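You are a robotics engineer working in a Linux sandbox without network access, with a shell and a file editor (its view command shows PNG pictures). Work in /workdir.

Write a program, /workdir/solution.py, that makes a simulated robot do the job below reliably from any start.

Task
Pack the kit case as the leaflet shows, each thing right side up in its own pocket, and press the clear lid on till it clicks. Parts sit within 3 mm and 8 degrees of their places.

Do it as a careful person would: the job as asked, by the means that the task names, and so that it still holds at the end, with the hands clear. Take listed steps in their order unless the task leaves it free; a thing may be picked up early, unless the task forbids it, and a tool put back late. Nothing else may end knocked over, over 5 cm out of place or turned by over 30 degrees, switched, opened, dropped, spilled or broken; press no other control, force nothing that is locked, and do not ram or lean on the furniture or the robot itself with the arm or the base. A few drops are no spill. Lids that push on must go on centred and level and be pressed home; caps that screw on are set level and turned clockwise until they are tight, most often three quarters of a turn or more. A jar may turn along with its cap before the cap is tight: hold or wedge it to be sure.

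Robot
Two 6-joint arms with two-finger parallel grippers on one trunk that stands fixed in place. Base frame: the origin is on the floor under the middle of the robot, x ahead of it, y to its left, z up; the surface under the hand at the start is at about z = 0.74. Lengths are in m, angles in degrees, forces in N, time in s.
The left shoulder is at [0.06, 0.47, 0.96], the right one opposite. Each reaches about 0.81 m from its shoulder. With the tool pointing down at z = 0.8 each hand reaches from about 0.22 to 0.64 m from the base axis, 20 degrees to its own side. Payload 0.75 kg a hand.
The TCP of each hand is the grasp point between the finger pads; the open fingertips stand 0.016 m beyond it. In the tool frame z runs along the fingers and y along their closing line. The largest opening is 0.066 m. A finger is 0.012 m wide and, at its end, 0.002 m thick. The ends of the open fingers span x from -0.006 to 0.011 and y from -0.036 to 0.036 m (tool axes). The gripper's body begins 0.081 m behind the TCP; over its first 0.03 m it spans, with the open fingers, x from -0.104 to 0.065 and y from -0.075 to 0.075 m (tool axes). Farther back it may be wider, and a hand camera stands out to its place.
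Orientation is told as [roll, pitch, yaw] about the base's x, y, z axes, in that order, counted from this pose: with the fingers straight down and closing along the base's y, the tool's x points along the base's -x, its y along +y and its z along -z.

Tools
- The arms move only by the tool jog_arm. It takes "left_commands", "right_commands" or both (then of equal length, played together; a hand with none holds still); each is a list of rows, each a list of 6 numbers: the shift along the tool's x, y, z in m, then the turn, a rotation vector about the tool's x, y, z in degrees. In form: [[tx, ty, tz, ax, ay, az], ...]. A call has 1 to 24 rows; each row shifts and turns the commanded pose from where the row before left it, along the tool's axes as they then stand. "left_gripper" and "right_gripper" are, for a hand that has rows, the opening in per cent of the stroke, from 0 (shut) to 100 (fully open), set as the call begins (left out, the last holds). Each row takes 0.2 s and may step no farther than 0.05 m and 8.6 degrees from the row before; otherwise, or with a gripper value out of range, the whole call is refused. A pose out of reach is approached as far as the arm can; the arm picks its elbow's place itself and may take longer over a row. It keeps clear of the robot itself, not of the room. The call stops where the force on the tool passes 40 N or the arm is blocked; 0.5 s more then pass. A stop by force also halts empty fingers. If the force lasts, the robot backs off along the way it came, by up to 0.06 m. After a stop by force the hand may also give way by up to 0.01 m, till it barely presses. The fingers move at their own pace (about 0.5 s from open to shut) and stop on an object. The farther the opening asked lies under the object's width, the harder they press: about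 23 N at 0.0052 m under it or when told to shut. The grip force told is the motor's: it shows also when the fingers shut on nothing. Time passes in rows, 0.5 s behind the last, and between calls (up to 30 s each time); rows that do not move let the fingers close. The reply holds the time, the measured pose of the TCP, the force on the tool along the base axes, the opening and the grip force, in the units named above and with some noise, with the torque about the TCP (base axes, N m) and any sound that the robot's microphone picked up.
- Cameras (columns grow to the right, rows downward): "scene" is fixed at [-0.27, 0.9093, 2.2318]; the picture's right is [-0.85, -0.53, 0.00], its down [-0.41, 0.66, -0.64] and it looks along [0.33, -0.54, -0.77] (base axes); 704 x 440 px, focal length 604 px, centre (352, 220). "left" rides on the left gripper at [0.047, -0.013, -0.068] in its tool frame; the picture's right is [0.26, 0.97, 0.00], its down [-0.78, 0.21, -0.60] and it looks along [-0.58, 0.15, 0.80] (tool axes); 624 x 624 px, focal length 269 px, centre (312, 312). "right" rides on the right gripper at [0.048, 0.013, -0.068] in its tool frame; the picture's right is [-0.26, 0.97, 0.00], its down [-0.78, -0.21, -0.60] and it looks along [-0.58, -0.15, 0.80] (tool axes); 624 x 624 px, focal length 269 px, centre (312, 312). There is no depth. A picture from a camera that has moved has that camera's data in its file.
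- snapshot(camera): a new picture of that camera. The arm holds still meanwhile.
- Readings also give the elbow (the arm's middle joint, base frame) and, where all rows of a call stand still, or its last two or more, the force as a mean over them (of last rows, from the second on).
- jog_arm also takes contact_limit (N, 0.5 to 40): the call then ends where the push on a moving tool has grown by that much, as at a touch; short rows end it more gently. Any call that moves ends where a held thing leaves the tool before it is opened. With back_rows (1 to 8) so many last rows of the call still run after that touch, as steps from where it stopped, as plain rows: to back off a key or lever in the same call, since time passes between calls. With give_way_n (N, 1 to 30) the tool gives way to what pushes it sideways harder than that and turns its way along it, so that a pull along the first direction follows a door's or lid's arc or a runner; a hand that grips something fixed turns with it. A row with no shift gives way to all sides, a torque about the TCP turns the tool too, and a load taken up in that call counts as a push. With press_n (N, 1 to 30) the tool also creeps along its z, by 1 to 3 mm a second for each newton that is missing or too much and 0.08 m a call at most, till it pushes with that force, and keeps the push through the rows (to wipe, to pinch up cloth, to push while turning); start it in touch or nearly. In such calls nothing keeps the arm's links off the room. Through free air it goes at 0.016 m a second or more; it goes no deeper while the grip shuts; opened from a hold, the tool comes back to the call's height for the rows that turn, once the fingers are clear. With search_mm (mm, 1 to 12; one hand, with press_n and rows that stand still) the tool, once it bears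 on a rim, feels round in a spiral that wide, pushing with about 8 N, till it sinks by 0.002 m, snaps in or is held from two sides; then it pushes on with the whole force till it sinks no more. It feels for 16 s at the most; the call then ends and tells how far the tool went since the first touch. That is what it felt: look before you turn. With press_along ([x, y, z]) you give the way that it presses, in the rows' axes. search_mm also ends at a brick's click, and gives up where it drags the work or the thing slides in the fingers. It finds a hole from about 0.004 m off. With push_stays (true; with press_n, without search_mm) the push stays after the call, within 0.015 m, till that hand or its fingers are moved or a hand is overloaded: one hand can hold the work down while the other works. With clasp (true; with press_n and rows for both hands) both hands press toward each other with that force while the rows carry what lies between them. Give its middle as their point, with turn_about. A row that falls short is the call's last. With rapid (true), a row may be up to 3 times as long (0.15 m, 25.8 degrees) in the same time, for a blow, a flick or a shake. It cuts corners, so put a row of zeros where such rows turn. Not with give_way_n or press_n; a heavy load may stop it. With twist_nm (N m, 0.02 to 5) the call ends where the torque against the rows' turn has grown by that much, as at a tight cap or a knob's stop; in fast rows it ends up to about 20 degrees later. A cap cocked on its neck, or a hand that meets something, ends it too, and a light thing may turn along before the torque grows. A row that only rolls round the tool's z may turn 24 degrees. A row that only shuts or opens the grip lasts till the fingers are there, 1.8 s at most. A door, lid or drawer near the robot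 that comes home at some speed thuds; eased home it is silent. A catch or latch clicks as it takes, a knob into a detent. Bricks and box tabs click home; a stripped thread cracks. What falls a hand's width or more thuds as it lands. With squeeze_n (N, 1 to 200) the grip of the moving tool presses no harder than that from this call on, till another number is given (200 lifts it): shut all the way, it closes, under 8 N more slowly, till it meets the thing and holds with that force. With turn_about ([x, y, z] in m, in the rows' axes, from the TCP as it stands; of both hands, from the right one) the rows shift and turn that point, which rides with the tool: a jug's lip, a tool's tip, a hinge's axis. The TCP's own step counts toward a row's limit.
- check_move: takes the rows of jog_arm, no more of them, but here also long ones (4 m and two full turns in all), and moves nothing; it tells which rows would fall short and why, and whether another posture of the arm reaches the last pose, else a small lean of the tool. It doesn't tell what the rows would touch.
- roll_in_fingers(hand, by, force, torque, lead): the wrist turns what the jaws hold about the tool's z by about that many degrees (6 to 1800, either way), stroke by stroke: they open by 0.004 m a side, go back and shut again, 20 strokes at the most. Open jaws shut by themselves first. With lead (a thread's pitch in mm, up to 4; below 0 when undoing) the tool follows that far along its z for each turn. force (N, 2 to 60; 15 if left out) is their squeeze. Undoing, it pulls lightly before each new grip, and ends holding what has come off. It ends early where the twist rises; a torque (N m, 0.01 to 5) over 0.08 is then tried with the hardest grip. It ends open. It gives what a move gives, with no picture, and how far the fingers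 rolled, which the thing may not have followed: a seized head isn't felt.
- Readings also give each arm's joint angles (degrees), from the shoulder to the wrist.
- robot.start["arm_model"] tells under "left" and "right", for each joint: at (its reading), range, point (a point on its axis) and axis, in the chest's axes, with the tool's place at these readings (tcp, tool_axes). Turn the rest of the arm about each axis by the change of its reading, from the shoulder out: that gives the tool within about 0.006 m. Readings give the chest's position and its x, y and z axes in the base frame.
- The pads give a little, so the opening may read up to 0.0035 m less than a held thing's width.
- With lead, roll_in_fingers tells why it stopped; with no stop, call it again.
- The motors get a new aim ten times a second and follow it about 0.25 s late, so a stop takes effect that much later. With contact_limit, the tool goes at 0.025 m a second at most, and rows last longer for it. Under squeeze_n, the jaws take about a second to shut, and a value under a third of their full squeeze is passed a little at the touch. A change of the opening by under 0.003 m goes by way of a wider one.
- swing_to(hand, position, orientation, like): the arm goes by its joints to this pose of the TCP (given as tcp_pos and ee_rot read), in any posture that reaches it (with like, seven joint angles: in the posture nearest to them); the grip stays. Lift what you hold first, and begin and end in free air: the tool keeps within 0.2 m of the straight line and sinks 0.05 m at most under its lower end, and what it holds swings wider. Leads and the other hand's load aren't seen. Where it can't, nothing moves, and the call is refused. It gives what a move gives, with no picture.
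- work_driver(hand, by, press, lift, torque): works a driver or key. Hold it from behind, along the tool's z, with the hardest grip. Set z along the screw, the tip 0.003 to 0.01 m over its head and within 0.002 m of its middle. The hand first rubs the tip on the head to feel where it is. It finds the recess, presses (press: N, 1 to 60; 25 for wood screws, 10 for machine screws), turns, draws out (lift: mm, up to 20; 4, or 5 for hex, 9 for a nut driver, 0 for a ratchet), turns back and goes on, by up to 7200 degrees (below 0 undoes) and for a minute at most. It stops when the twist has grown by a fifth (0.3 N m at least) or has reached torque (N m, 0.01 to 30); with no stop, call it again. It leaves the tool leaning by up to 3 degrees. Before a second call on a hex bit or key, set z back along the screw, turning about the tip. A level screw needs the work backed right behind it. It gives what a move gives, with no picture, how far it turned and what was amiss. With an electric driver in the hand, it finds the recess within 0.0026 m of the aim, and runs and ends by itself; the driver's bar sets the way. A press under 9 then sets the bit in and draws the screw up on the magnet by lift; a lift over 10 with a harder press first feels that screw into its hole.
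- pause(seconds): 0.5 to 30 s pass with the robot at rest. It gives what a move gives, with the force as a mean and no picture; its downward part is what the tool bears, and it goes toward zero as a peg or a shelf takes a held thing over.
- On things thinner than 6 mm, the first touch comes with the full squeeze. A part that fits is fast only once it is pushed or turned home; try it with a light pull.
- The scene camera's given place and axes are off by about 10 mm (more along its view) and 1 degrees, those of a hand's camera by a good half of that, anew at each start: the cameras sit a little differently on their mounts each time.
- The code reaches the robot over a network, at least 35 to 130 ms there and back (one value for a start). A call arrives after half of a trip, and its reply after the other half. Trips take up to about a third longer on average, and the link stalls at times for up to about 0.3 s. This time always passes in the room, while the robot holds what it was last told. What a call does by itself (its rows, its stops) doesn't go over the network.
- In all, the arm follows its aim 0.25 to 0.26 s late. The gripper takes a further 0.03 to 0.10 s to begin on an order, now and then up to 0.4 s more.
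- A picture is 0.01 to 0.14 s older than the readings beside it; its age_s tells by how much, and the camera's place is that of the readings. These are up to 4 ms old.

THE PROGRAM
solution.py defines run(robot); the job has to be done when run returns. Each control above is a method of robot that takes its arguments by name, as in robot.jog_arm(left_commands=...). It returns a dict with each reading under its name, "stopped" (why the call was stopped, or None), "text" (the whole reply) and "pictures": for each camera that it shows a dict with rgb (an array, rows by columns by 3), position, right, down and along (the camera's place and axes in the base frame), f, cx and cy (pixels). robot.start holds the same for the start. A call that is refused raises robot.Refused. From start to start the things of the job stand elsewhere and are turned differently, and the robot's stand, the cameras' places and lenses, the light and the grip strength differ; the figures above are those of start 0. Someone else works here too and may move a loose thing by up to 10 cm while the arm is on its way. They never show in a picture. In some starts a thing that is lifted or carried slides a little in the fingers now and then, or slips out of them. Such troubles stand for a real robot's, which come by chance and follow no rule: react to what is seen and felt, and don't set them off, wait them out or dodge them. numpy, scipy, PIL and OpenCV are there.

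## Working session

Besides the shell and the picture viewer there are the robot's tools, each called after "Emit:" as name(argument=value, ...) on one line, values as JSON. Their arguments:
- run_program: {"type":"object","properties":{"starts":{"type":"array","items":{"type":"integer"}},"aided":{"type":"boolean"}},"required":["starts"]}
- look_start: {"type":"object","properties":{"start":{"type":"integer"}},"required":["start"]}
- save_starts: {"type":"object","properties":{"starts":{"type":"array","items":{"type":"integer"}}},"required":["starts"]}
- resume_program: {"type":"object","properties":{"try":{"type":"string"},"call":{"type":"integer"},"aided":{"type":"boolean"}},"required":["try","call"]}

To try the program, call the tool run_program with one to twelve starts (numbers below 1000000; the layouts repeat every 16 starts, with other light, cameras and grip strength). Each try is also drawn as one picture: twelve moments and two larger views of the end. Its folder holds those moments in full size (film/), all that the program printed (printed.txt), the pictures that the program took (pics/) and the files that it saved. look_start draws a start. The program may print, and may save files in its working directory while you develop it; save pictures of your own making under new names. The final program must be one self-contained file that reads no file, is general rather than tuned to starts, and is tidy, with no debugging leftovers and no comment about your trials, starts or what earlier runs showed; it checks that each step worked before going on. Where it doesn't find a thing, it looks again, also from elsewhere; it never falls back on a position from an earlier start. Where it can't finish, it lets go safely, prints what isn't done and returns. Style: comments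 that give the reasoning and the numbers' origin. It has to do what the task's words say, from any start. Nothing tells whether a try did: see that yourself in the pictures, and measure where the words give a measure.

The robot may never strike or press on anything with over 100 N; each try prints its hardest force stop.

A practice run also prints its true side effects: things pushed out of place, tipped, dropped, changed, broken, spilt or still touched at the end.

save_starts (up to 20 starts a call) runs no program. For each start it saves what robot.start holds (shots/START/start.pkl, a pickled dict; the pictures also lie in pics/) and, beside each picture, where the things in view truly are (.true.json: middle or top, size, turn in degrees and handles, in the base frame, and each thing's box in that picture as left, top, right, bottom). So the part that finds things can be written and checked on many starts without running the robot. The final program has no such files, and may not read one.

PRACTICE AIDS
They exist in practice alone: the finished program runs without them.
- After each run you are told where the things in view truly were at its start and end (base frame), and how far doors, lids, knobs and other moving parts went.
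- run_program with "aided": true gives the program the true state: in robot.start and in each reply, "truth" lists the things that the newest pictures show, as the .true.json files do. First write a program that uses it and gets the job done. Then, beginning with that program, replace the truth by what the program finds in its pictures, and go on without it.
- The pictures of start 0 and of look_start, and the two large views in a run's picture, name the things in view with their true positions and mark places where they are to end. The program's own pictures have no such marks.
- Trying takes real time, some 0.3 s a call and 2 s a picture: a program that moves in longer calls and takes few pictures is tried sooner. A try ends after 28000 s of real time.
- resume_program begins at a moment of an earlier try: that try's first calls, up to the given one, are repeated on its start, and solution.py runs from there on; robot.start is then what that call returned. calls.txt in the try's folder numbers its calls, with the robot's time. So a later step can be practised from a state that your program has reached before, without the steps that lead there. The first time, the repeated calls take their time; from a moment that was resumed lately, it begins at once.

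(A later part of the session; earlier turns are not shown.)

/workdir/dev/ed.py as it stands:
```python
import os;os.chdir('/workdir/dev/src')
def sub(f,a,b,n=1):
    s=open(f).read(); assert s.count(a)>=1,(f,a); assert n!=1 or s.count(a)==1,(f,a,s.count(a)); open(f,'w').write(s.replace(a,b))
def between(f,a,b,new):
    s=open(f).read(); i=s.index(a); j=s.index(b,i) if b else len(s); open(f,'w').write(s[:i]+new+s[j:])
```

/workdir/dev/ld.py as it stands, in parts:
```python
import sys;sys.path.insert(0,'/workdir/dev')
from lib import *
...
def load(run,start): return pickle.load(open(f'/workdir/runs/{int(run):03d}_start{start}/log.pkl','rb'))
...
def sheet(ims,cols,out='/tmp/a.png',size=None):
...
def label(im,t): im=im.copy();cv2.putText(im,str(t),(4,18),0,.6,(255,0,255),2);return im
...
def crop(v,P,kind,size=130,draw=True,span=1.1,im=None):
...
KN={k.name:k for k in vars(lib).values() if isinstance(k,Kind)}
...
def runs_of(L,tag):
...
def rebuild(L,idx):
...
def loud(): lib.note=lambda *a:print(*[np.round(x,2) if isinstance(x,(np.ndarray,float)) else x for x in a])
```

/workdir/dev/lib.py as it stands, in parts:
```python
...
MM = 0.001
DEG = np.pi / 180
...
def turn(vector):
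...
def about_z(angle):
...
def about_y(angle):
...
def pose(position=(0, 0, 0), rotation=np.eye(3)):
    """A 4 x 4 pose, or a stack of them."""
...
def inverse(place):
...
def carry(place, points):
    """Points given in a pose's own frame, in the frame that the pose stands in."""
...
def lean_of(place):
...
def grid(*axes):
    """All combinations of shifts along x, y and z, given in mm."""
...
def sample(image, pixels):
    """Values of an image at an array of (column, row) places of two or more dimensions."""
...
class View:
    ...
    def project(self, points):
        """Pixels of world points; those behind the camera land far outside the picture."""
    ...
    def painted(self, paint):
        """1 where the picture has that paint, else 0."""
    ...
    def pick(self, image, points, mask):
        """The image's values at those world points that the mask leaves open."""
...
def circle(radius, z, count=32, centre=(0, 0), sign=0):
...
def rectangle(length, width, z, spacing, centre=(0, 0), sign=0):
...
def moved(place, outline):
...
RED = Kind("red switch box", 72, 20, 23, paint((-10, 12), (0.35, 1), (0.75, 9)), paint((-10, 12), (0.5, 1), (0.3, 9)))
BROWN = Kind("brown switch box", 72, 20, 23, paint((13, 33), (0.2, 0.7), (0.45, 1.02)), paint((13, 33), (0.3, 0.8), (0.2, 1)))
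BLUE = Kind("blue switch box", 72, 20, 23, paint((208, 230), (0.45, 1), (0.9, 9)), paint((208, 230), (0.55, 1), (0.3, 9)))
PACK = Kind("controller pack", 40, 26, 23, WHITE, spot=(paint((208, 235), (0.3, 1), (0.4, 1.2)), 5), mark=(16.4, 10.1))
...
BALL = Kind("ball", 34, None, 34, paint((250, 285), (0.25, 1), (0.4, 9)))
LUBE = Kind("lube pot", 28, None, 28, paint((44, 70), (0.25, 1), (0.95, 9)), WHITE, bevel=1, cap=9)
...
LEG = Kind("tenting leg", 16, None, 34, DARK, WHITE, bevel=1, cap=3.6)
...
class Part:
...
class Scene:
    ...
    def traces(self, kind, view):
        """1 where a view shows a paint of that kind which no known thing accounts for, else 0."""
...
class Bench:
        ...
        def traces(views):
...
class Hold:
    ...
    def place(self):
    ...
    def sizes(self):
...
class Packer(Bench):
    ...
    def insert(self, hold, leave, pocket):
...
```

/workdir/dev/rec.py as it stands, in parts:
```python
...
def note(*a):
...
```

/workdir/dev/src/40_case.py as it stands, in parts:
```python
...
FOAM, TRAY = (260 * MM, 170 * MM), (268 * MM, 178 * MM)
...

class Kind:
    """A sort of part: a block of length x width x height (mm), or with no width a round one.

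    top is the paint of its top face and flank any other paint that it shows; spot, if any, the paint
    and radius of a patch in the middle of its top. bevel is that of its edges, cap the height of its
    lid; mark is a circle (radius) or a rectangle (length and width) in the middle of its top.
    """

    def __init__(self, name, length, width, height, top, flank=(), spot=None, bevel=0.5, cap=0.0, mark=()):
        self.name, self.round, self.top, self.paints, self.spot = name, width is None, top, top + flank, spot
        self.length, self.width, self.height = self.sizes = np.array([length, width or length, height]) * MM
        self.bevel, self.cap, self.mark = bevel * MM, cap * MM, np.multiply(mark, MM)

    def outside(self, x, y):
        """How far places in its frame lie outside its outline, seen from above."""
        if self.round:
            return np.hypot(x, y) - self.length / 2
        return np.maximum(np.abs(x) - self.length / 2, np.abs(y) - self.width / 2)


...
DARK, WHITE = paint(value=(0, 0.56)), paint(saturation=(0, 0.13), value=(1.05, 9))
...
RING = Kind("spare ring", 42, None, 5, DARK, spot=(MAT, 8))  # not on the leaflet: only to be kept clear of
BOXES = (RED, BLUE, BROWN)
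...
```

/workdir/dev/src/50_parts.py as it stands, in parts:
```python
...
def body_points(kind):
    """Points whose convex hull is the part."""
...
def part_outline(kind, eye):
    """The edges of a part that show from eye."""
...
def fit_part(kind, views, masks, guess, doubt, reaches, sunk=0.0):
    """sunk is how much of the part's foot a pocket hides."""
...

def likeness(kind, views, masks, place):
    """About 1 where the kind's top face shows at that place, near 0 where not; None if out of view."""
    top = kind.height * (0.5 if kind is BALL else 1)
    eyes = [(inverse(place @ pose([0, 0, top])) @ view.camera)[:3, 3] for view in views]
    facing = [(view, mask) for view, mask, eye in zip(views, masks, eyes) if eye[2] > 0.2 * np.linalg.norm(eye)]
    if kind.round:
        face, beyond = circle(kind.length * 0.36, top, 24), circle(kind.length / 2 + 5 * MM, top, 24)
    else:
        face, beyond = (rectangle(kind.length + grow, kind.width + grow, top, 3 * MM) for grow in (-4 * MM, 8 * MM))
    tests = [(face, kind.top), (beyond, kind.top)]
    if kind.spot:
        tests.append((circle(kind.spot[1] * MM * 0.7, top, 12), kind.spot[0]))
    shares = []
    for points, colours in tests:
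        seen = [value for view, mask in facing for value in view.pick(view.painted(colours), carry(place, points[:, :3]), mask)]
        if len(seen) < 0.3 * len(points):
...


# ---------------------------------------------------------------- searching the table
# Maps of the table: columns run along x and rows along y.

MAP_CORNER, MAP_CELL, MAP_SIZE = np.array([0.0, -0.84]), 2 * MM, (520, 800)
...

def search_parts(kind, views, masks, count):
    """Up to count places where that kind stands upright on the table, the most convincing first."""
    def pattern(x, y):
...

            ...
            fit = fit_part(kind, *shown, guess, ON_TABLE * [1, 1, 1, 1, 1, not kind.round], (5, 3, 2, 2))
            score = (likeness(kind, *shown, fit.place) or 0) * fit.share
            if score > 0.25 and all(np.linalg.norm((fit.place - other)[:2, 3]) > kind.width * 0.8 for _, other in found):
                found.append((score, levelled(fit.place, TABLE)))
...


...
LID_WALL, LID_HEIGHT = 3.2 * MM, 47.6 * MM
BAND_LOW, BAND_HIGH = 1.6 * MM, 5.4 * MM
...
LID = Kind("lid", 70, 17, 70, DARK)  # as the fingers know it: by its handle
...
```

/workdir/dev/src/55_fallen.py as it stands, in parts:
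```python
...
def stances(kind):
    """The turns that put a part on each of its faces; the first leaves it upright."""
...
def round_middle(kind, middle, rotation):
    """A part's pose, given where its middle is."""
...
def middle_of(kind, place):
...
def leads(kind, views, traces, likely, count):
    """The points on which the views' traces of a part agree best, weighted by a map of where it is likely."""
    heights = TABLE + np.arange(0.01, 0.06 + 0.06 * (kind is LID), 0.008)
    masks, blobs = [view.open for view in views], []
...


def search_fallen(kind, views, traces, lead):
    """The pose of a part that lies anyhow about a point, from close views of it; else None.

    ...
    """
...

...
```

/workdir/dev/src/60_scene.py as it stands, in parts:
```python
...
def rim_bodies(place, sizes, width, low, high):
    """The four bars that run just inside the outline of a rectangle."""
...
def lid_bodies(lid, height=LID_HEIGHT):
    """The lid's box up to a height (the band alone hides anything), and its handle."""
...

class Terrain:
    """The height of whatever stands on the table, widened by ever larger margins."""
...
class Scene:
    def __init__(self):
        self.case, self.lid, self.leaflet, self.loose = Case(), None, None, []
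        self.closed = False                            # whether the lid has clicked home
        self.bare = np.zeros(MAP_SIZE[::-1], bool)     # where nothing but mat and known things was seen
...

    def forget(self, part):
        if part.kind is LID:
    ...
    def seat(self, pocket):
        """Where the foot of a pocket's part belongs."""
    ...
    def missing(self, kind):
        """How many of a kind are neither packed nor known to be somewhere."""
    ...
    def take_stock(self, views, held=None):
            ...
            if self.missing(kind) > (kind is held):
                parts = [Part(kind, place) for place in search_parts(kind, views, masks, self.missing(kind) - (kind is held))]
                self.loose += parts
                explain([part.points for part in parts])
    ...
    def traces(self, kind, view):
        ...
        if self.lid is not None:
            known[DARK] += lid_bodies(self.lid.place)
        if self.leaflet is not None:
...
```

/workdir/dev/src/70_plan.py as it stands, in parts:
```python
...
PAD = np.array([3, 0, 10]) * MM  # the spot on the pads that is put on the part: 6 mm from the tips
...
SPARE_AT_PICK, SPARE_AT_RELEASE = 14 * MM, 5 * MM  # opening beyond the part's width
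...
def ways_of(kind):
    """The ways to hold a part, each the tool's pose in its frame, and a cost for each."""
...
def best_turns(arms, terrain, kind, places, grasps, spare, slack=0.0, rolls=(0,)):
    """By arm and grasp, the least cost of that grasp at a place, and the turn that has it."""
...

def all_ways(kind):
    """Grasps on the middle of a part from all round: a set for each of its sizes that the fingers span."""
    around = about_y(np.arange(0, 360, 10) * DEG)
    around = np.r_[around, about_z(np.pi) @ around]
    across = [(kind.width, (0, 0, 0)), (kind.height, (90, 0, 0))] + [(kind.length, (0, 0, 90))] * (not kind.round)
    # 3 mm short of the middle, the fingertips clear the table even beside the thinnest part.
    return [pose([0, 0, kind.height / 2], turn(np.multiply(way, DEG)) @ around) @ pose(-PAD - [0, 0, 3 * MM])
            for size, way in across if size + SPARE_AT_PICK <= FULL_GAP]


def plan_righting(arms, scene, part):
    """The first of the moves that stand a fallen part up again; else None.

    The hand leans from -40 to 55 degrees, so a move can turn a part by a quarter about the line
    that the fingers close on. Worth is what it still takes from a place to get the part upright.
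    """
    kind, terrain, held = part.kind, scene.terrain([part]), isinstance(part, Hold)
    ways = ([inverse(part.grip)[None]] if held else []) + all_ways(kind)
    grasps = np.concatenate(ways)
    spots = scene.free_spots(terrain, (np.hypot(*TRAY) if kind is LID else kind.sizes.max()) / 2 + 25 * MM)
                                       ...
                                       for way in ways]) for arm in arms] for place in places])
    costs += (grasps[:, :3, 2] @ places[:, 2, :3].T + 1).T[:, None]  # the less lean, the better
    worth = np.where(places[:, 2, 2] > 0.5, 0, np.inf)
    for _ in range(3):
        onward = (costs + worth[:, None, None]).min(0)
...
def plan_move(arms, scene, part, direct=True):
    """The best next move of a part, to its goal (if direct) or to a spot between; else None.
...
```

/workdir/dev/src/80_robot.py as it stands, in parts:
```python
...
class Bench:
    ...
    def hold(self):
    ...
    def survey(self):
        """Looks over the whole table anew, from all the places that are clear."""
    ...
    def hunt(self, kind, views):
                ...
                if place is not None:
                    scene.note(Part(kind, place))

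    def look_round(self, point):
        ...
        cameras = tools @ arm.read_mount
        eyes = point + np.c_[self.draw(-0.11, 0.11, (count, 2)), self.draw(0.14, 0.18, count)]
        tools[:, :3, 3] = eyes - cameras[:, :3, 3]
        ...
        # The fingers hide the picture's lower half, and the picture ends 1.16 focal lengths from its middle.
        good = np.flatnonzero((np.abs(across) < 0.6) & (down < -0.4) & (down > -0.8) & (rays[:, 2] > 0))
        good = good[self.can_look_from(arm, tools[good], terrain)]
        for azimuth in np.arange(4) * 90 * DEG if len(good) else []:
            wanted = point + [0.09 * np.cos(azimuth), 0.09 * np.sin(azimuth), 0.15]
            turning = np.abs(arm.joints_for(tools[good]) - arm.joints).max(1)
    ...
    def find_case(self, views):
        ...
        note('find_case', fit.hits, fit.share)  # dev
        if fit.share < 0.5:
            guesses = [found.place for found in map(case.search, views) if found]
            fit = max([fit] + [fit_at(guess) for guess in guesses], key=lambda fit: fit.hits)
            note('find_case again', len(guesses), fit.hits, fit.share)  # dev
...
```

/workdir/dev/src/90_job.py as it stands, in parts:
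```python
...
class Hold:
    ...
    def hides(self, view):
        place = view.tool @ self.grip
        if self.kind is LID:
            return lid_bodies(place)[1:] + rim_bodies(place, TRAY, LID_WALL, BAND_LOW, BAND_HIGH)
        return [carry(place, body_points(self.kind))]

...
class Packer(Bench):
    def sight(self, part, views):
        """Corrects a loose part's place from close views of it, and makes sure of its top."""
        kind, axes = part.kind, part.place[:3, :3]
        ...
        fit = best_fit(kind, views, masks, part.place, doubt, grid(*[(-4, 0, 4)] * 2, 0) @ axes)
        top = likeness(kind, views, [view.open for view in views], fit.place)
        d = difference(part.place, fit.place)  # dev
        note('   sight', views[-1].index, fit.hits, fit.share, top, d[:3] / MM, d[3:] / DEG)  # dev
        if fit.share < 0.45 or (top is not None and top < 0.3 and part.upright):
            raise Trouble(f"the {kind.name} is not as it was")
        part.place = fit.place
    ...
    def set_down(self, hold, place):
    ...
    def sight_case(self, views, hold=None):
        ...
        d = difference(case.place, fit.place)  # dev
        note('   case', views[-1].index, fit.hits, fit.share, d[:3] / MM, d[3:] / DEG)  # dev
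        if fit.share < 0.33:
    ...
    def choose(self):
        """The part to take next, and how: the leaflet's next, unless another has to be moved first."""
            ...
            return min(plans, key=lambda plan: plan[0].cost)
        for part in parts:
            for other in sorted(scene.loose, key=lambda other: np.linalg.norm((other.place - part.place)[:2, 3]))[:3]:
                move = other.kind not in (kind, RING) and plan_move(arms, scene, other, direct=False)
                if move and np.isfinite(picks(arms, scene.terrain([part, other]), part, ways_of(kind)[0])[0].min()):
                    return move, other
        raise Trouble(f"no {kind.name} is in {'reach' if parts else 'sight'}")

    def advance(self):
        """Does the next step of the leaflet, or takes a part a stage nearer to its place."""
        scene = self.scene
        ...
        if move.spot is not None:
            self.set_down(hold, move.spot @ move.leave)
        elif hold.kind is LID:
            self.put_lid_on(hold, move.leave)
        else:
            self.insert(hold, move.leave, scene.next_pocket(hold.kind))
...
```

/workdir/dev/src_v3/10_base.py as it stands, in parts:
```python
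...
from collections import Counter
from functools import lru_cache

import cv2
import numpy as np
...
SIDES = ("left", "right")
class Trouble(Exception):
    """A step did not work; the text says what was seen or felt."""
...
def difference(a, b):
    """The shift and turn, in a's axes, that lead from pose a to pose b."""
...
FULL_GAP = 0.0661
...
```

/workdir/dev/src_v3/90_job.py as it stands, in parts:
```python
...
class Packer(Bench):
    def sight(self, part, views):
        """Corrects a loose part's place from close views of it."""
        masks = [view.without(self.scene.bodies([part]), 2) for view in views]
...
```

View /tmp/a.png

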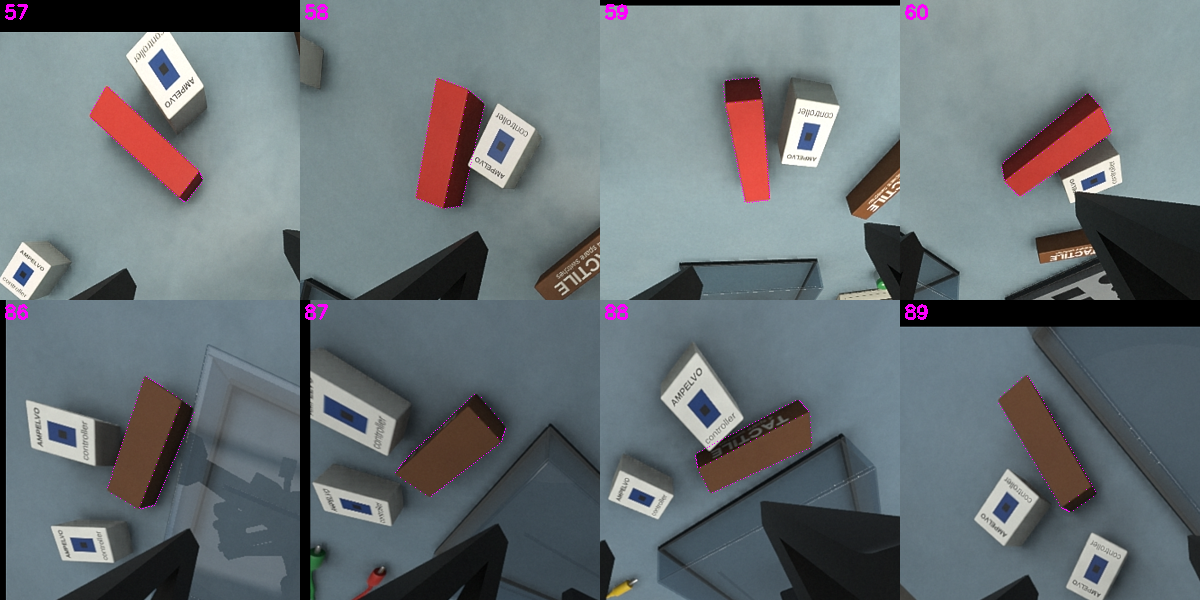

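```bash
cd /workdir/dev; cp -r src src_v4; cat > /tmp/p.py <<'E'
import sys;sys.path.insert(0,'/workdir/dev')
from ed import *
between('55_fallen.py','def search_fallen',None,'''def edge_charts(view):
    """For each of 8 directions, one under the other: 1 on edges that face that way, fading over 3.5 pixels."""
    light = cv2.GaussianBlur(np.log(view.rgb / 25 + 1) * 100, (0, 0), 1).astype(np.uint8)
    edges = cv2.Canny(light, 12, 24, L2gradient=True) * view.open > 0
    rise = cv2.Sobel(light, cv2.CV_32F, 1, 0) + 1j * cv2.Sobel(light, cv2.CV_32F, 0, 1)
    doubled = np.angle((rise ** 2).sum(2))  # an edge faces both ways
    apart = [cv2.distanceTransform((~edges | (np.cos(doubled - k * np.pi / 4) < 0.7)).astype(np.uint8), cv2.DIST_L2, 3)
             for k in range(8)]
    return np.exp(-(np.vstack(apart) / 3.5) ** 2)


def attitudes(kind):
    """Turns of a part, close enough together for an edge fit to find the true one but for which end is up."""
    if kind.round:
        return [about_z(yaw) @ about_y(lean) for lean in np.arange(0, 1 if kind is BALL else 91, 22.5) * DEG
                for yaw in np.linspace(0, 2 * np.pi, 1 + int(28 * np.sin(lean)), endpoint=False)]
    return [about_z(yaw * DEG) @ stance for stance in stances(kind) if stance[2, 2] > -0.5 for yaw in range(0, 180, 10)]


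def search_fallen(kind, views, traces, lead):
    """The pose of a part that lies anyhow about a point, from close views of it; else None.

    Edges give its place and attitude, but hardly which end is up: the top's paint tells that.
    """
    masks, charts = [view.open for view in views], [edge_charts(view) for view in views]
    inside = 0.7 * body_points(kind)[::3 if kind.round else 1] + [0, 0, 0.15 * kind.height]
    steps = np.arange(-kind.sizes.max() / 2, kind.sizes.max() / 2, 2.5 * MM) / MM
    shifts = grid(steps, steps, np.arange(-12, 13, 4))[:, None]

    def cover(points):
        """1 where the traces fill as much of each set of points as even a part of mixed colours does."""
        return np.minimum(np.mean([sample(trace, view.project(points)).mean(1) for view, trace in zip(views, traces)], 0) / 0.25, 1)

    def coarse(place):
        """The best score of an attitude at all the shifts, and the pose that has it."""
        scores = cover(carry(place, inside) + shifts) * np.zeros((len(views), 1))
        for score, view, chart in zip(scores, views, charts):
            outline = moved(place, part_outline(kind, (inverse(place) @ view.camera)[:3, 3])[::3])
            along = view.project(outline[:, :3] + MM * outline[:, 3:6]) - view.project(outline[:, :3])
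            chart_of = np.round(np.arctan2(along[:, 0], -along[:, 1]) * 8 / np.pi) % 8
            pixels = view.project(outline[:, :3] + shifts).clip(0, len(view.open) - 1) + np.outer(chart_of, [0, len(view.open)])
            score += sample(chart, pixels).mean(1)
        scores = scores.mean(0) * cover(carry(place, inside) + shifts)
        return scores.max(), pose(shifts[scores.argmax(), 0]) @ place

    def refined(place, reaches):
        doubt = np.r_[[8 * MM] * 3, [12 * DEG * (kind is not BALL)] * 2, 12 * DEG * (not kind.round)]
        return fit_part(kind, views, masks, place, doubt, reaches)

    def merit(fit):
        return fit.closeness * cover(carry(fit.place, inside)[None])[0]

    def merit_with_top(fit):
        top = likeness(kind, views, masks, fit.place, shade=0.55)
        return merit(fit) * (0.85 if top is None else 0.7 + 0.3 * np.clip(top / 0.6, 0, 1))

    found = sorted((coarse(round_middle(kind, lead, attitude)) for attitude in attitudes(kind)), key=lambda entry: -entry[0])
    fits = [refined(place, reaches) for _, place in found[:10] for reaches in ((4, 3, 2, 2), (12, 8, 5, 3, 2, 2))]
    rolls = (0,) if kind in (BALL, LID) else (0, 180) if kind.round else (0, 90, 180, 270)
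    fits = [refined(round_middle(kind, middle_of(kind, fit.place), fit.place[:3, :3] @ turn([roll * DEG, 0, 0])), (4, 3, 2, 2))
            for fit in sorted(fits, key=merit)[-4:] for roll in rolls]
    best = max(fits, key=merit_with_top)
    note('   fallen', kind.name, [view.index for view in views], lead / MM, middle_of(kind, best.place) / MM, 'lean', lean_of(best.place) / DEG, 'coarse', found[0][0], 'close', best.closeness, 'top', likeness(kind, views, masks, best.place, shade=0.55), 'merit', merit_with_top(best), 'other', max([merit_with_top(f) for f in fits if f.place[:3, 2] @ best.place[:3, 2] < 0.5] + [0]))  # dev
    return best.place if merit_with_top(best) > 0.35 else None
''')
sub('55_fallen.py','''        scores = cover(carry(place, inside) + shifts) * np.zeros((len(views), 1))
        for score, view, chart in zip(scores, views, charts):''','''        scores = 0
        for view, chart in zip(views, charts):''')
sub('55_fallen.py','''            score += sample(chart, pixels).mean(1)
        scores = scores.mean(0) * cover(carry(place, inside) + shifts)''','''            scores += sample(chart, pixels).mean(1) / len(views)
        scores *= cover(carry(place, inside) + shifts)''')
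sub('50_parts.py','''def likeness(kind, views, masks, place):
    """About 1 where the kind's top face shows at that place, near 0 where not; None if out of view."""
''','''def likeness(kind, views, masks, place, shade=1.0):
    """About 1 where the kind's top face shows at that place, near 0 where not; None if out of view.

    shade is the least share of the light that the face gets, with the hand close over it.
    """
''')
sub('50_parts.py','''tests = [(face, kind.top), (beyond, kind.top)]''','''tests = [(face, tuple((hue, saturation, (low * shade, high)) for hue, saturation, (low, high) in kind.top)), (beyond, kind.top)]''')
E
python /tmp/p.py; sh mk.sh dev/rec.py dev/e8.py
cat > t48.py <<'E'
from ld import *
loud();ims=[]
C=[(49,RED,57),(54,BLUE,90),(54,BLUE,122),(54,BLUE,144),(54,BLUE,94),(60,PACK,205),(60,PACK,261),(60,LUBE,387),(60,LEG,502),(61,BROWN,86),(60,LEG,506),(60,LEG,598),(49,RED,154),(61,RED,114)]
Ls={}
for s,kind,i0 in C:
    if s not in Ls: Ls={s:load(26,s)}
    L=Ls[s];st=L['views'][i0]['state'];N=[view(L,i) for i in range(i0,i0+4)]
    sc=Scene();sc.case.place=st['case'];sc.leaflet=L['leaflet'];sc.loose=[Part(KN[k],P) for k,P in st['loose']];sc.lid=Part(LID,st['lid'])
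    for p,f in zip(sc.case.pockets,st['filled']):p.filled=f
    line=[l for l in open(f'/workdir/runs/026_start{s}/notes.txt') if 'fallen' in l and f'[{i0},' in l][0]
    ld=np.array([float(x) for x in line.split('] [')[1].split()])*MM;t=time.time()
    P=search_fallen(kind,N,[sc.traces(kind,v) for v in N],ld);print('      ',s,round(time.time()-t,1),P is not None)
    if P is not None: ims+=[label(crop(v,P,kind,200,span=1.3),f'{s}:{v.index}') for v in N[1:4]]
sheet(ims,6)
E
python t48.py
```

```text
   fallen red switch box [57, 58, 59, 60] [ 306. -274.  750.] [ 325.42 -274.02  751.69] lean 178.67 coarse 0.76738656 close 0.79 top None merit 0.67 other 0.64
       49 5.3 True
   fallen blue switch box [90, 91, 92, 93] [ 404. -148.  782.] [ 413.28 -173.1   773.69] lean 0.49 coarse 0.7814492 close 0.71 top 1.0 merit 0.71 other 0.61
       54 5.0 True
   fallen blue switch box [122, 123, 124, 125] [ 404. -148.  782.] [ 413.24 -173.21  773.57] lean 0.38 coarse 0.80174327 close 0.74 top 1.0 merit 0.74 other 0.63
       54 5.1 True
   fallen blue switch box [144, 145, 146, 147] [ 404. -148.  782.] [ 413.44 -172.97  773.3 ] lean 0.28 coarse 0.84518284 close 0.8 top 1.0 merit 0.8 other 0.68
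       54 5.2 True
   fallen blue switch box [94, 95, 96, 97] [ 422. -198.  782.] [ 413.16 -172.99  774.09] lean 0.68 coarse 0.8862338 close 0.8 top 1.0 merit 0.8 other 0.69
       54 4.8 True
   fallen controller pack [205, 206, 207, 208] [ 300. -218.  782.] [ 300.82 -218.24  760.77] lean 90.93 coarse 0.654853 close 0.63 top -0.02673897 merit 0.44 other 0.39
       60 2.5 True
   fallen controller pack [261, 262, 263, 264] [ 300. -386.  766.] [ 300.39 -386.23  753.56] lean 90.42 coarse 0.8007064 close 0.59 top -0.04194231 merit 0.42 other 0.38
       60 2.4 True
   fallen lube pot [387, 388, 389, 390] [ 358. -148.  790.] [ 356.38 -149.98  778.22] lean 20.81 coarse 0.8825931 close 0.67 top 0.9932454 merit 0.67 other 0.5
       60 2.3 True
   fallen tenting leg [502, 503, 504, 505] [406.  98. 750.] [417.19 104.83 748.29] lean 88.97 coarse 0.6757984 close 0.78 top 0.7801717 merit 0.78 other 0.43
       60 2.6 True
   fallen brown switch box [86, 87, 88, 89] [ 412. -462.  758.] [ 415.1  -443.63  750.24] lean 90.14 coarse 0.8653637 close 0.73 top 0.22 merit 0.59 other 0.51
       61 4.4 True
   fallen tenting leg [506, 507, 508, 509] [196. -54. 750.] [189.53 -54.07 751.46] lean 111.64 coarse 0.33088532 close 0.19 top None merit 0.17 other 0.15
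       60 2.3 False
   fallen tenting leg [598, 599, 600, 601] [ 540. -658.  790.] [ 539.17 -671.09  792.09] lean 100.19 coarse 0.40788436 close 0.27 top 0.3333333 merit 0.24 other 0.22
       60 2.3 False
   fallen red switch box [154, 155, 156, 157] [ 528. -798.  750.] [ 526.78 -777.46  735.14] lean 94.68 coarse 0.2629574 close 0.36 top None merit 0.31 other 0.25
       49 4.7 False
   fallen red switch box [114, 115, 116, 117] [526. -56. 774.] [527.38 -28.77 761.76] lean 1.15 coarse 0.6943208 close 0.63 top 1.0 merit 0.63 other 0.54
       61 4.8 True
```

View /tmp/a.png

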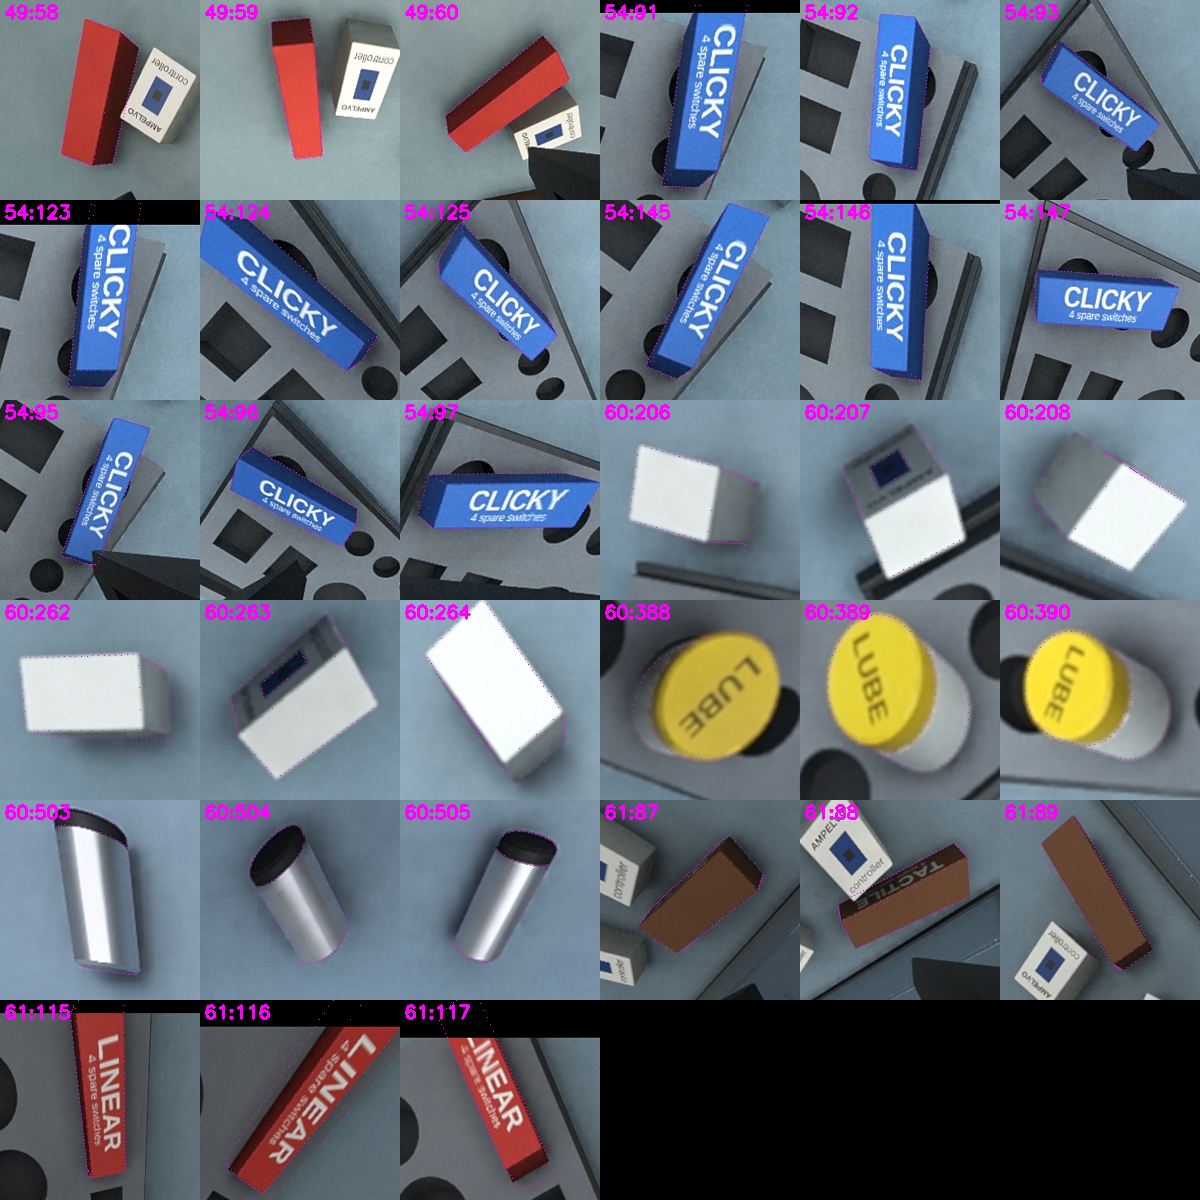

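```bash
cd /workdir; grep -n "pocket " runs/026_start*/notes.txt | cut -c1-160 | head -30
```

```text
runs/026_start54/notes.txt:32:   pocket brown switch box False 0.00 0.00 0.30 0.58 [-0.2 1.4 -8.9]
runs/026_start54/notes.txt:62:   pocket blue switch box False 0.00 0.00 0.62 0.72 [-0.0 1.9 -8.3]
runs/026_start54/notes.txt:70:   pocket blue switch box False 0.00 0.00 0.32 0.75 [0.3 2.6 -9.2]
runs/026_start54/notes.txt:78:   pocket blue switch box False 0.00 0.00 0.48 0.69 [-0.5 2.0 -8.1]
runs/026_start54/notes.txt:86:   pocket blue switch box False 0.00 0.00 0.43 0.79 [-0.4 1.8 -7.8]
runs/026_start54/notes.txt:94:   pocket blue switch box False 0.00 0.00 0.62 0.72 [-0.1 2.3 -8.3]
runs/026_start54/notes.txt:102:   pocket blue switch box False 0.00 0.00 0.28 0.68 [-0.2 2.2 -9.1]
runs/026_start60/notes.txt:57:   pocket blue switch box False 0.00 0.00 0.72 0.78 [-0.2 1.6 -10.2]
runs/026_start60/notes.txt:86:   pocket cable tin False 0.00 0.00 0.56 0.79 [-2.2 0.3 -7.3]
runs/026_start60/notes.txt:158:   pocket controller pack False 0.00 0.00 0.29 0.47 [0.5 -0.2 -9.5]
runs/026_start60/notes.txt:182:   pocket controller pack False 0.00 0.00 0.38 0.56 [-0.1 0.3 -9.5]
runs/026_start60/notes.txt:210:   pocket controller pack False 0.00 0.00 0.26 0.50 [0.3 0.7 -9.3]
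runs/026_start60/notes.txt:235:   pocket controller pack False 0.00 0.00 0.31 0.53 [-0.4 -0.5 -9.1]
runs/026_start60/notes.txt:242:   pocket controller pack False 0.00 0.00 0.33 0.56 [-0.7 0.7 -9.3]
runs/026_start60/notes.txt:248:   pocket ball True 0.52 0.54 0.49 0.50 [-0.5 0.1 -1.6]
runs/026_start60/notes.txt:249:   pocket controller pack False 0.00 0.00 0.28 0.28 [-4.3 3.1 3.4]
runs/026_start60/notes.txt:255:   pocket controller pack False 0.00 0.00 0.30 0.34 [-2.5 1.5 -2.4]
runs/026_start60/notes.txt:261:   pocket controller pack False 0.00 0.00 0.32 0.54 [-0.6 0.1 -9.3]
runs/026_start60/notes.txt:290:   pocket lube pot False 0.00 0.00 0.23 0.48 [1.2 -2.2 -6.5]
runs/026_start60/notes.txt:306:   pocket lube pot False 0.00 0.00 0.22 0.54 [1.4 -0.9 -7.9]
runs/026_start60/notes.txt:421:   pocket tenting leg False 0.02 -0.03 0.15 0.15 [0.5 1.1 4.5]
runs/026_start61/notes.txt:45:   pocket brown switch box False 0.00 0.00 0.25 0.79 [-0.0 1.8 -8.6]
runs/026_start61/notes.txt:50:   pocket red switch box False 0.35 0.29 0.57 0.48 [-0.8 -2.0 -1.1]
runs/026_start61/notes.txt:51:   pocket brown switch box False 0.00 0.00 0.20 0.60 [-1.0 2.0 -10.1]
runs/026_start61/notes.txt:60:   pocket brown switch box False 0.00 0.00 0.35 0.82 [-0.6 1.7 -9.6]
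runs/026_start61/notes.txt:65:   pocket brown switch box False 0.00 0.00 0.41 0.82 [-0.5 2.2 -9.6]
runs/026_start61/notes.txt:70:   pocket brown switch box False 0.00 0.00 0.42 0.82 [-0.2 2.3 -9.3]
runs/026_start61/notes.txt:75:   pocket brown switch box False 0.00 0.00 0.26 0.69 [-0.2 2.6 -9.6]
runs/026_start61/notes.txt:80:   pocket brown switch box False 0.00 0.00 0.62 0.75 [-0.2 1.8 -9.2]
```

```bash
cd /workdir/dev; cat > /tmp/p.py <<'E'
import sys;sys.path.insert(0,'/workdir/dev')
from ed import *
sub('50_parts.py','''    tests = [(face, tuple((hue, saturation, (low * shade, high)) for hue, saturation, (low, high) in kind.top)), (beyond, kind.top)]
    if kind.spot:
        tests.append((circle(kind.spot[1] * MM * 0.7, top, 12), kind.spot[0]))''','''    tests = [(face, dimmed(kind.top, shade)), (beyond, kind.top)]
    if kind.spot:
        tests.append((circle(kind.spot[1] * MM * 0.7, top, 12), dimmed(kind.spot[0], shade)))''')
sub('50_parts.py','''    shade is the least share of the light that the face gets, with the hand close over it.''','''    shade is the least share of the light that the face gets: a third, where it faces sideways.''')
sub('40_case.py','''class Kind:''','''def dimmed(paints, shade):
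    """The same paints, down to that share of the light."""
    return tuple((hue, saturation, (low * shade, high)) for hue, saturation, (low, high) in paints)


class Kind:''')
sub('55_fallen.py','shade=0.55','shade=0.3',0)
sub('55_fallen.py','''np.arange(0.01, 0.06 + 0.06 * (kind is LID), 0.008)''','''np.arange(0.01, 0.07 + 0.05 * (kind is LID), 0.008)  # up to where it lies on the lid''')

# refuted places
sub('50_parts.py','''def search_parts(kind, views, masks, count):
    """Up to count places where that kind stands upright on the table, the most convincing first."""''','''def search_parts(kind, views, masks, count, refuted):
    """Up to count places, other than the refuted, where that kind stands upright on the table."""''')
sub('50_parts.py','''            if score > 0.25 and all(np.linalg.norm((fit.place - other)[:2, 3]) > kind.width * 0.8 for _, other in found):''','''            taken = [(other, kind.width * 0.8) for _, other in found] + [(other, 8 * MM) for other in refuted]
            if score > 0.25 and all(np.linalg.norm((fit.place - other)[:2, 3]) > apart for other, apart in taken):''')
sub('60_scene.py','''                parts = [Part(kind, place) for place in search_parts(kind, views, masks, self.missing(kind) - (kind is held))]
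''','''                refuted = [part.place for part in self.refuted if part.kind is kind]
                places = search_parts(kind, views, masks, self.missing(kind) - (kind is held), refuted)
                parts = [Part(kind, place) for place in places]
''')
sub('60_scene.py','''        self.closed = False  ''','''        self.refuted = []                              # parts that a close look did not bear out
        self.closed = False  ''')
sub('60_scene.py','''            known[DARK] += lid_bodies(self.lid.place)''','''            known[DARK] += dark_lid_bodies(self.lid.place)''')
sub('60_scene.py','''class Terrain:''','''def dark_lid_bodies(lid):
    return lid_bodies(lid)[1:] + rim_bodies(lid, TRAY, LID_WALL, BAND_LOW, BAND_HIGH)


class Terrain:''')
sub('90_job.py','''        if self.kind is LID:
            return lid_bodies(place)[1:] + rim_bodies(place, TRAY, LID_WALL, BAND_LOW, BAND_HIGH)
        return [carry(place, body_points(self.kind))]''','''        return dark_lid_bodies(place) if self.kind is LID else [carry(place, body_points(self.kind))]''')
sub('90_job.py','''from close views of it, and makes sure of its top."""''','''from close views of it."""''')
sub('90_job.py','''        top = likeness(kind, views, [view.open for view in views], fit.place)
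''','')
sub('90_job.py','''fit.hits, fit.share, top, d[:3]''','''fit.hits, fit.share, d[:3]''')
sub('90_job.py','''        if fit.share < 0.45 or (top is not None and top < 0.3 and part.upright):
''','''        if fit.share < 0.5:
            self.scene.refuted.append(part)
''')
sub('90_job.py','''            self.set_down(hold, move.spot @ move.leave)
''','''            self.set_down(hold, move.spot @ move.leave)
            if not hold.upright and lean_of(move.spot) < DEG:
                self.survey()  # shows whether the right end has come up
''')

# a fallen part that sits in a pocket
sub('60_scene.py','''    def forget(self, part):''','''    def note_found(self, part):
        """A part that was missed may sit in a pocket after all."""
        for pocket in self.case.pockets:
            if pocket.kind is part.kind and lean_of(part.place) < 4 * DEG:
                if np.linalg.norm(difference(self.seat(pocket), part.place)[:3]) < 2.5 * MM:
                    pocket.tried = pocket.filled = True
                    return
        self.note(part)

    def forget(self, part):''')
sub('80_robot.py','scene.note(Part(kind, place))','scene.note_found(Part(kind, place))')
sub('80_robot.py','''self.draw(0.14, 0.18, count)]''','''self.draw(0.15, 0.19, count)]''')
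sub('80_robot.py','''(np.abs(across) < 0.6) & (down < -0.4) & (down > -0.8)''','''(np.abs(across) < 0.55) & (down < -0.35) & (down > -0.65)''')
sub('80_robot.py','''[0.09 * np.cos(azimuth), 0.09 * np.sin(azimuth), 0.15]''','''[0.1 * np.cos(azimuth), 0.1 * np.sin(azimuth), 0.16]''')

# grasps near the ends; moving neighbours
between('70_plan.py','def all_ways','def plan_righting','''def all_ways(kind):
    """Grasps on a part from all round, a set for each size that the fingers span; a box also by its ends."""
    around = about_y(np.arange(0, 360, 10) * DEG)
    around = np.r_[around, about_z(np.pi) @ around]
    across = [(kind.width, (0, 0, 0)), (kind.height, (90, 0, 0))] + [(kind.length, (0, 0, 90))] * (not kind.round)
    spots = grid((0, -24, 24) if kind in BOXES else 0, 0, kind.height / 2 / MM)[:, None]
    # 3 mm short of the middle, the fingertips clear the table even beside the thinnest part.
    return [(pose(spots, turn(np.multiply(way, DEG)) @ around) @ pose(-PAD - [0, 0, 3 * MM])).reshape(-1, 4, 4)
            for size, way in across if size + SPARE_AT_PICK <= FULL_GAP]


def can_be_taken(arms, scene, part, without):
    """Whether some hand could take a part if the others named were away."""
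    terrain = scene.terrain([part] + without)
    return any(np.isfinite(best_turns(arms, terrain, part.kind, part.place, way, SPARE_AT_PICK)[0].min())
               for way in ([ways_of(part.kind)[0]] if part.upright else all_ways(part.kind)))


''')
sub('70_plan.py','''    costs += (grasps[:, :3, 2] @ places[:, 2, :3].T + 1).T[:, None]  # the less lean, the better
''','''    costs += (grasps[:, :3, 2] @ places[:, 2, :3].T + 1).T[:, None]  # the less lean, the better
    costs += np.abs(carry(grasps, [PAD])[:, 0, 0]) / (12 * MM)       # and the nearer the middle
''')
between('90_job.py','''        for part in parts:
            for other in sorted''','''        raise Trouble(f"no {kind.name} is in''','''        for part in parts:
            near = sorted((other for other in scene.loose if other is not part and other.kind is not RING),
                          key=lambda other: np.linalg.norm((other.place - part.place)[:2, 3]))[:3]
            for group in [group for size in (1, 2, 3) for group in combinations(near, size)]:
                for other in group if can_be_taken(arms, scene, part, list(group)) else []:
                    move = plan_move(arms, scene, other, direct=False)
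                    if move:
                        return move, other
''')
sub('10_base.py','''from functools import lru_cache
''','''from functools import lru_cache
from itertools import combinations
''')
E
python /tmp/p.py; sh mk.sh dev/rec.py dev/e8.py; python t48.py | grep fallen | cut -c1-220
cat > t46.py <<'E'
from ld import *
loud()
for s,kind,near in ((49,RED,[57,58,59,60]),(61,BROWN,[86,87,88,89])):
    L=load(26,s);idx=[r for r in runs_of(L,'survey') if r[-1]<near[0]][-1]
    sc,arms,V=rebuild(L,idx);P=pickle.load(open(f'/tmp/f{s}.pkl','rb'))[1]
    part=Part(kind,P);sc.note(part);t=time.time()
    p=Packer.__new__(Packer);p.scene=sc;p.arms=dict(zip(SIDES,arms))
    m,q=p.choose();print(q.kind.name,m.cost,m.spare,time.time()-t,m.spot[:3,3],carry(m.grasp,[PAD]))
E
python t46.py
```

```text
   fallen red switch box [57, 58, 59, 60] [ 306. -274.  750.] [ 325.42 -274.02  751.69] lean 178.67 coarse 0.76738656 close 0.79 top None merit 0.67 other 0.64
   fallen blue switch box [90, 91, 92, 93] [ 404. -148.  782.] [ 413.28 -173.1   773.69] lean 0.49 coarse 0.7814492 close 0.71 top 1.0 merit 0.71 other 0.61
   fallen blue switch box [122, 123, 124, 125] [ 404. -148.  782.] [ 413.24 -173.21  773.57] lean 0.38 coarse 0.80174327 close 0.74 top 1.0 merit 0.74 other 0.63
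   fallen blue switch box [144, 145, 146, 147] [ 404. -148.  782.] [ 413.44 -172.97  773.3 ] lean 0.28 coarse 0.84518284 close 0.8 top 1.0 merit 0.8 other 0.68
   fallen blue switch box [94, 95, 96, 97] [ 422. -198.  782.] [ 413.16 -172.99  774.09] lean 0.68 coarse 0.8862338 close 0.8 top 1.0 merit 0.8 other 0.69
   fallen controller pack [205, 206, 207, 208] [ 300. -218.  782.] [ 300.82 -218.24  760.77] lean 90.93 coarse 0.654853 close 0.63 top -0.13369484 merit 0.44 other 0.41
   fallen controller pack [261, 262, 263, 264] [ 300. -386.  766.] [ 300.39 -386.23  753.56] lean 90.42 coarse 0.8007064 close 0.59 top -0.10951111 merit 0.42 other 0.38
   fallen lube pot [387, 388, 389, 390] [ 358. -148.  790.] [ 356.38 -149.98  778.22] lean 20.81 coarse 0.8825931 close 0.67 top 0.9932454 merit 0.67 other 0.5
   fallen tenting leg [502, 503, 504, 505] [406.  98. 750.] [417.19 104.83 748.29] lean 88.97 coarse 0.6757984 close 0.78 top 0.7801717 merit 0.78 other 0.43
   fallen brown switch box [86, 87, 88, 89] [ 412. -462.  758.] [ 415.1  -443.63  750.24] lean 90.14 coarse 0.8653637 close 0.73 top 0.26 merit 0.6 other 0.54
   fallen tenting leg [506, 507, 508, 509] [196. -54. 750.] [189.53 -54.07 751.46] lean 111.64 coarse 0.33088532 close 0.19 top None merit 0.17 other 0.15
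   fallen tenting leg [598, 599, 600, 601] [ 540. -658.  790.] [ 539.17 -671.09  792.09] lean 100.19 coarse 0.40788436 close 0.27 top 0.3333333 merit 0.24 other 0.22
   fallen red switch box [154, 155, 156, 157] [ 528. -798.  750.] [ 526.78 -777.46  735.14] lean 94.68 coarse 0.2629574 close 0.36 top None merit 0.31 other 0.25
   fallen red switch box [114, 115, 116, 117] [526. -56. 774.] [527.38 -28.77 761.76] lean 1.15 coarse 0.6943208 close 0.63 top 1.0 merit 0.63 other 0.54
   stock [('red switch box', 1)]
   righting 14.0 2.39 2.87 12.13 to lean 90.0 tilt 50.0 span 20.0
red switch box 17.385192094153997 0.014 4.715603351593018 [ 0.39 -0.38  0.78] [[-0.03  0.    0.01]]
   stock [('brown switch box', 1)]
controller pack 3.508956578699155 0.014 9.476176977157593 [ 0.33 -0.3   0.74] [[0.   0.   0.02]]
```

```bash
cd /workdir/dev; cat > /tmp/p.py <<'E'
import sys;sys.path.insert(0,'/workdir/dev')
from ed import *
between('50_parts.py','def likeness','''

# ---------------------------------------------------------------- searching the table''','''def top_signs(kind, views, masks, place, shade=1.0):
    """How well the signs of a kind's top show at a place, each from 0 to 1; None if it is out of view.

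    They are the top's paint, that paint beyond its rim, and any spot or lettering. shade is the
    least share of the light that the top is taken to get.
    """
    top = kind.height * (0.5 if kind is BALL else 1)
    eyes = [(inverse(place @ pose([0, 0, top])) @ view.camera)[:3, 3] for view in views]
    facing = [(view, mask) for view, mask, eye in zip(views, masks, eyes) if eye[2] > 0.2 * np.linalg.norm(eye)]
    if kind.round:
        face, beyond = circle(kind.length * 0.36, top, 24), circle(kind.length / 2 + 5 * MM, top, 24)
    else:
        face, beyond = (rectangle(kind.length + grow, kind.width + grow, top, 3 * MM) for grow in (-4 * MM, 8 * MM))
    tests = [(face, dimmed(kind.top, shade)), (beyond, kind.top)]
    if kind.spot:
        tests.append((circle(kind.spot[1] * MM * 0.7, top, 12), dimmed(kind.spot[0], shade)))
    shares = []
    for points, colours in tests:
        seen = [value for view, mask in facing for value in view.pick(view.painted(colours), carry(place, points[:, :3]), mask)]
        if len(seen) < 0.3 * len(points):
            return None
        shares.append(np.mean(seen))
    if kind in BOXES:  # The white lettering varies the top's weakest colour by 0.2 or more; other faces by 0.03.
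        strip = carry(place, grid(np.arange(-24, 25), np.arange(-6, 7, 1.5), top / MM))
        strips = [view.pick(view.rgb, strip, mask) for view, mask in facing]
        rough = [seen.min(1).std() / seen.max(1).mean() for seen in strips if len(seen) > 100]
        shares.append(np.clip(np.median(rough or 1) / 0.1 - 0.4, 0, 1))
    return shares


def likeness(kind, views, masks, place):
    """About 1 where the kind's top face shows at that place, near 0 where not."""
    face, beyond, *mark = top_signs(kind, views, masks, place) or (0, 0)
    return (face - beyond) * (0.2 + 0.8 * np.prod(mark))
''')
sub('50_parts.py','(likeness(kind, *shown, fit.place) or 0)','likeness(kind, *shown, fit.place)')
sub('60_scene.py','(likeness(kind, *shown, fit.place) or 0)','likeness(kind, *shown, fit.place)')
sub('55_fallen.py','''        top = likeness(kind, views, masks, fit.place, shade=0.3)
        return merit(fit) * (0.85 if top is None else 0.7 + 0.3 * np.clip(top / 0.6, 0, 1))''','''        signs = top_signs(kind, views, masks, fit.place, shade=0.3)  # so dim is a face that looks sideways
        return merit(fit) * (0.85 if signs is None else 0.7 + 0.3 * min(signs[::2][-1] / 0.7, 1))''')
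sub('55_fallen.py',"likeness(kind, views, masks, best.place, shade=0.3)","np.array(top_signs(kind, views, masks, best.place, shade=0.3) or [])")
E
python /tmp/p.py; sh mk.sh dev/rec.py dev/e8.py; python t48.py | grep fallen | cut -c1-220 | sed 's/.*\] *lean/lean/'; cat t42.py; python t42.py 022 | tail -15
```

```text
lean 178.67 coarse 0.76738656 close 0.79 top [] merit 0.67 other 0.56
lean 0.49 coarse 0.7814492 close 0.71 top [1. 0. 1.] merit 0.71 other 0.61
lean 0.38 coarse 0.80174327 close 0.74 top [1. 0. 1.] merit 0.74 other 0.63
lean 0.28 coarse 0.84518284 close 0.8 top [1. 0. 1.] merit 0.8 other 0.68
lean 0.68 coarse 0.8862338 close 0.8 top [1. 0. 1.] merit 0.8 other 0.69
lean 90.93 coarse 0.654853 close 0.63 top [0.03 0.17 1.  ] merit 0.63 other 0.38
lean 90.42 coarse 0.8007064 close 0.59 top [0.15 0.26 1.  ] merit 0.59 other 0.38
lean 20.81 coarse 0.8825931 close 0.67 top [1.   0.01] merit 0.67 other 0.5
lean 88.97 coarse 0.6757984 close 0.78 top [1.   0.22] merit 0.78 other 0.43
lean 90.14 coarse 0.8653637 close 0.73 top [0.6  0.34 1.  ] merit 0.73 other 0.57
lean 67.77 coarse 0.33088532 close 0.22 top [1. 1.] merit 0.22 other 0.17
lean 92.05 coarse 0.40788436 close 0.28 top [1.   0.73] merit 0.28 other 0.22
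lean 85.33 coarse 0.2629574 close 0.36 top [0. 0. 1.] merit 0.36 other 0.31
lean 1.15 coarse 0.6943208 close 0.63 top [1. 0. 1.] merit 0.63 other 0.54
from ld import *
import os
# regression: first stock on recorded runs
for f in sorted(glob.glob('/workdir/runs/%s_start*'%sys.argv[1])):
    L=pickle.load(open(f+'/log.pkl','rb'));s=int(f.split('start')[1]);t=time.time()
    idx=[i for i,d in enumerate(L['views'][:45]) if d['tag']=='calibrate' or (d['tag']=='sight' and i%3==0 and len(sys.argv)<3)]
    V=[view(L,i) for i in idx];sc=Scene();sc.case.place=L['case'];sc.take_stock(V)
    T=true_parts(s,L)
    e=[(round(min([np.linalg.norm(p.place[:2,3]-Q[:2,3]) for p in sc.loose if p.kind is k]+[.999])*1e3,1),k.name) for k,Q in T]
    y=[abs(wrapped(yaw_of(p.place)-yaw_of(Q),np.pi))/DEG for k,Q in T for p in sc.loose if p.kind is k and k in BOXES]
    print(s,len(V),len(sc.loose),sc.lid is not None,np.abs(sc.leaflet-L['leaflet']).max().round(3),max(e),'yaw %.1f'%max(y),[k.name for k in SEARCH_ORDER if sc.missing(k)],'%.1fs'%(time.time()-t))
49 22 17 True 0.0 (np.float64(1.1), 'tenting leg') yaw 0.4 [] 18.1s
50 22 17 True 0.0 (np.float64(3.1), 'brown switch box') yaw 0.8 [] 17.8s
51 22 17 True 0.0 (np.float64(2.1), 'ball') yaw 0.1 [] 18.9s
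52 22 17 True 0.0 (np.float64(2.3), 'controller pack') yaw 0.8 [] 16.3s
54 22 17 True 0.0 (np.float64(3.0), 'brown switch box') yaw 1.1 [] 18.5s
55 22 17 True 0.0 (np.float64(1.8), 'knob') yaw 0.2 [] 18.9s
56 22 17 True 0.0 (np.float64(3.7), 'cable tin') yaw 0.9 [] 18.1s
57 22 17 True 0.0 (np.float64(4.2), 'brown switch box') yaw 0.8 [] 15.2s
58 21 17 True 0.0 (np.float64(3.8), 'tenting leg') yaw 1.0 [] 13.6s
60 21 17 True 0.035 (np.float64(3.0), 'blue switch box') yaw 0.7 [] 13.0s
61 21 17 True 0.0 (np.float64(1.0), 'knob') yaw 0.4 [] 13.0s
63 22 17 True 0.0 (np.float64(3.5), 'tenting leg') yaw 0.7 [] 14.1s
```

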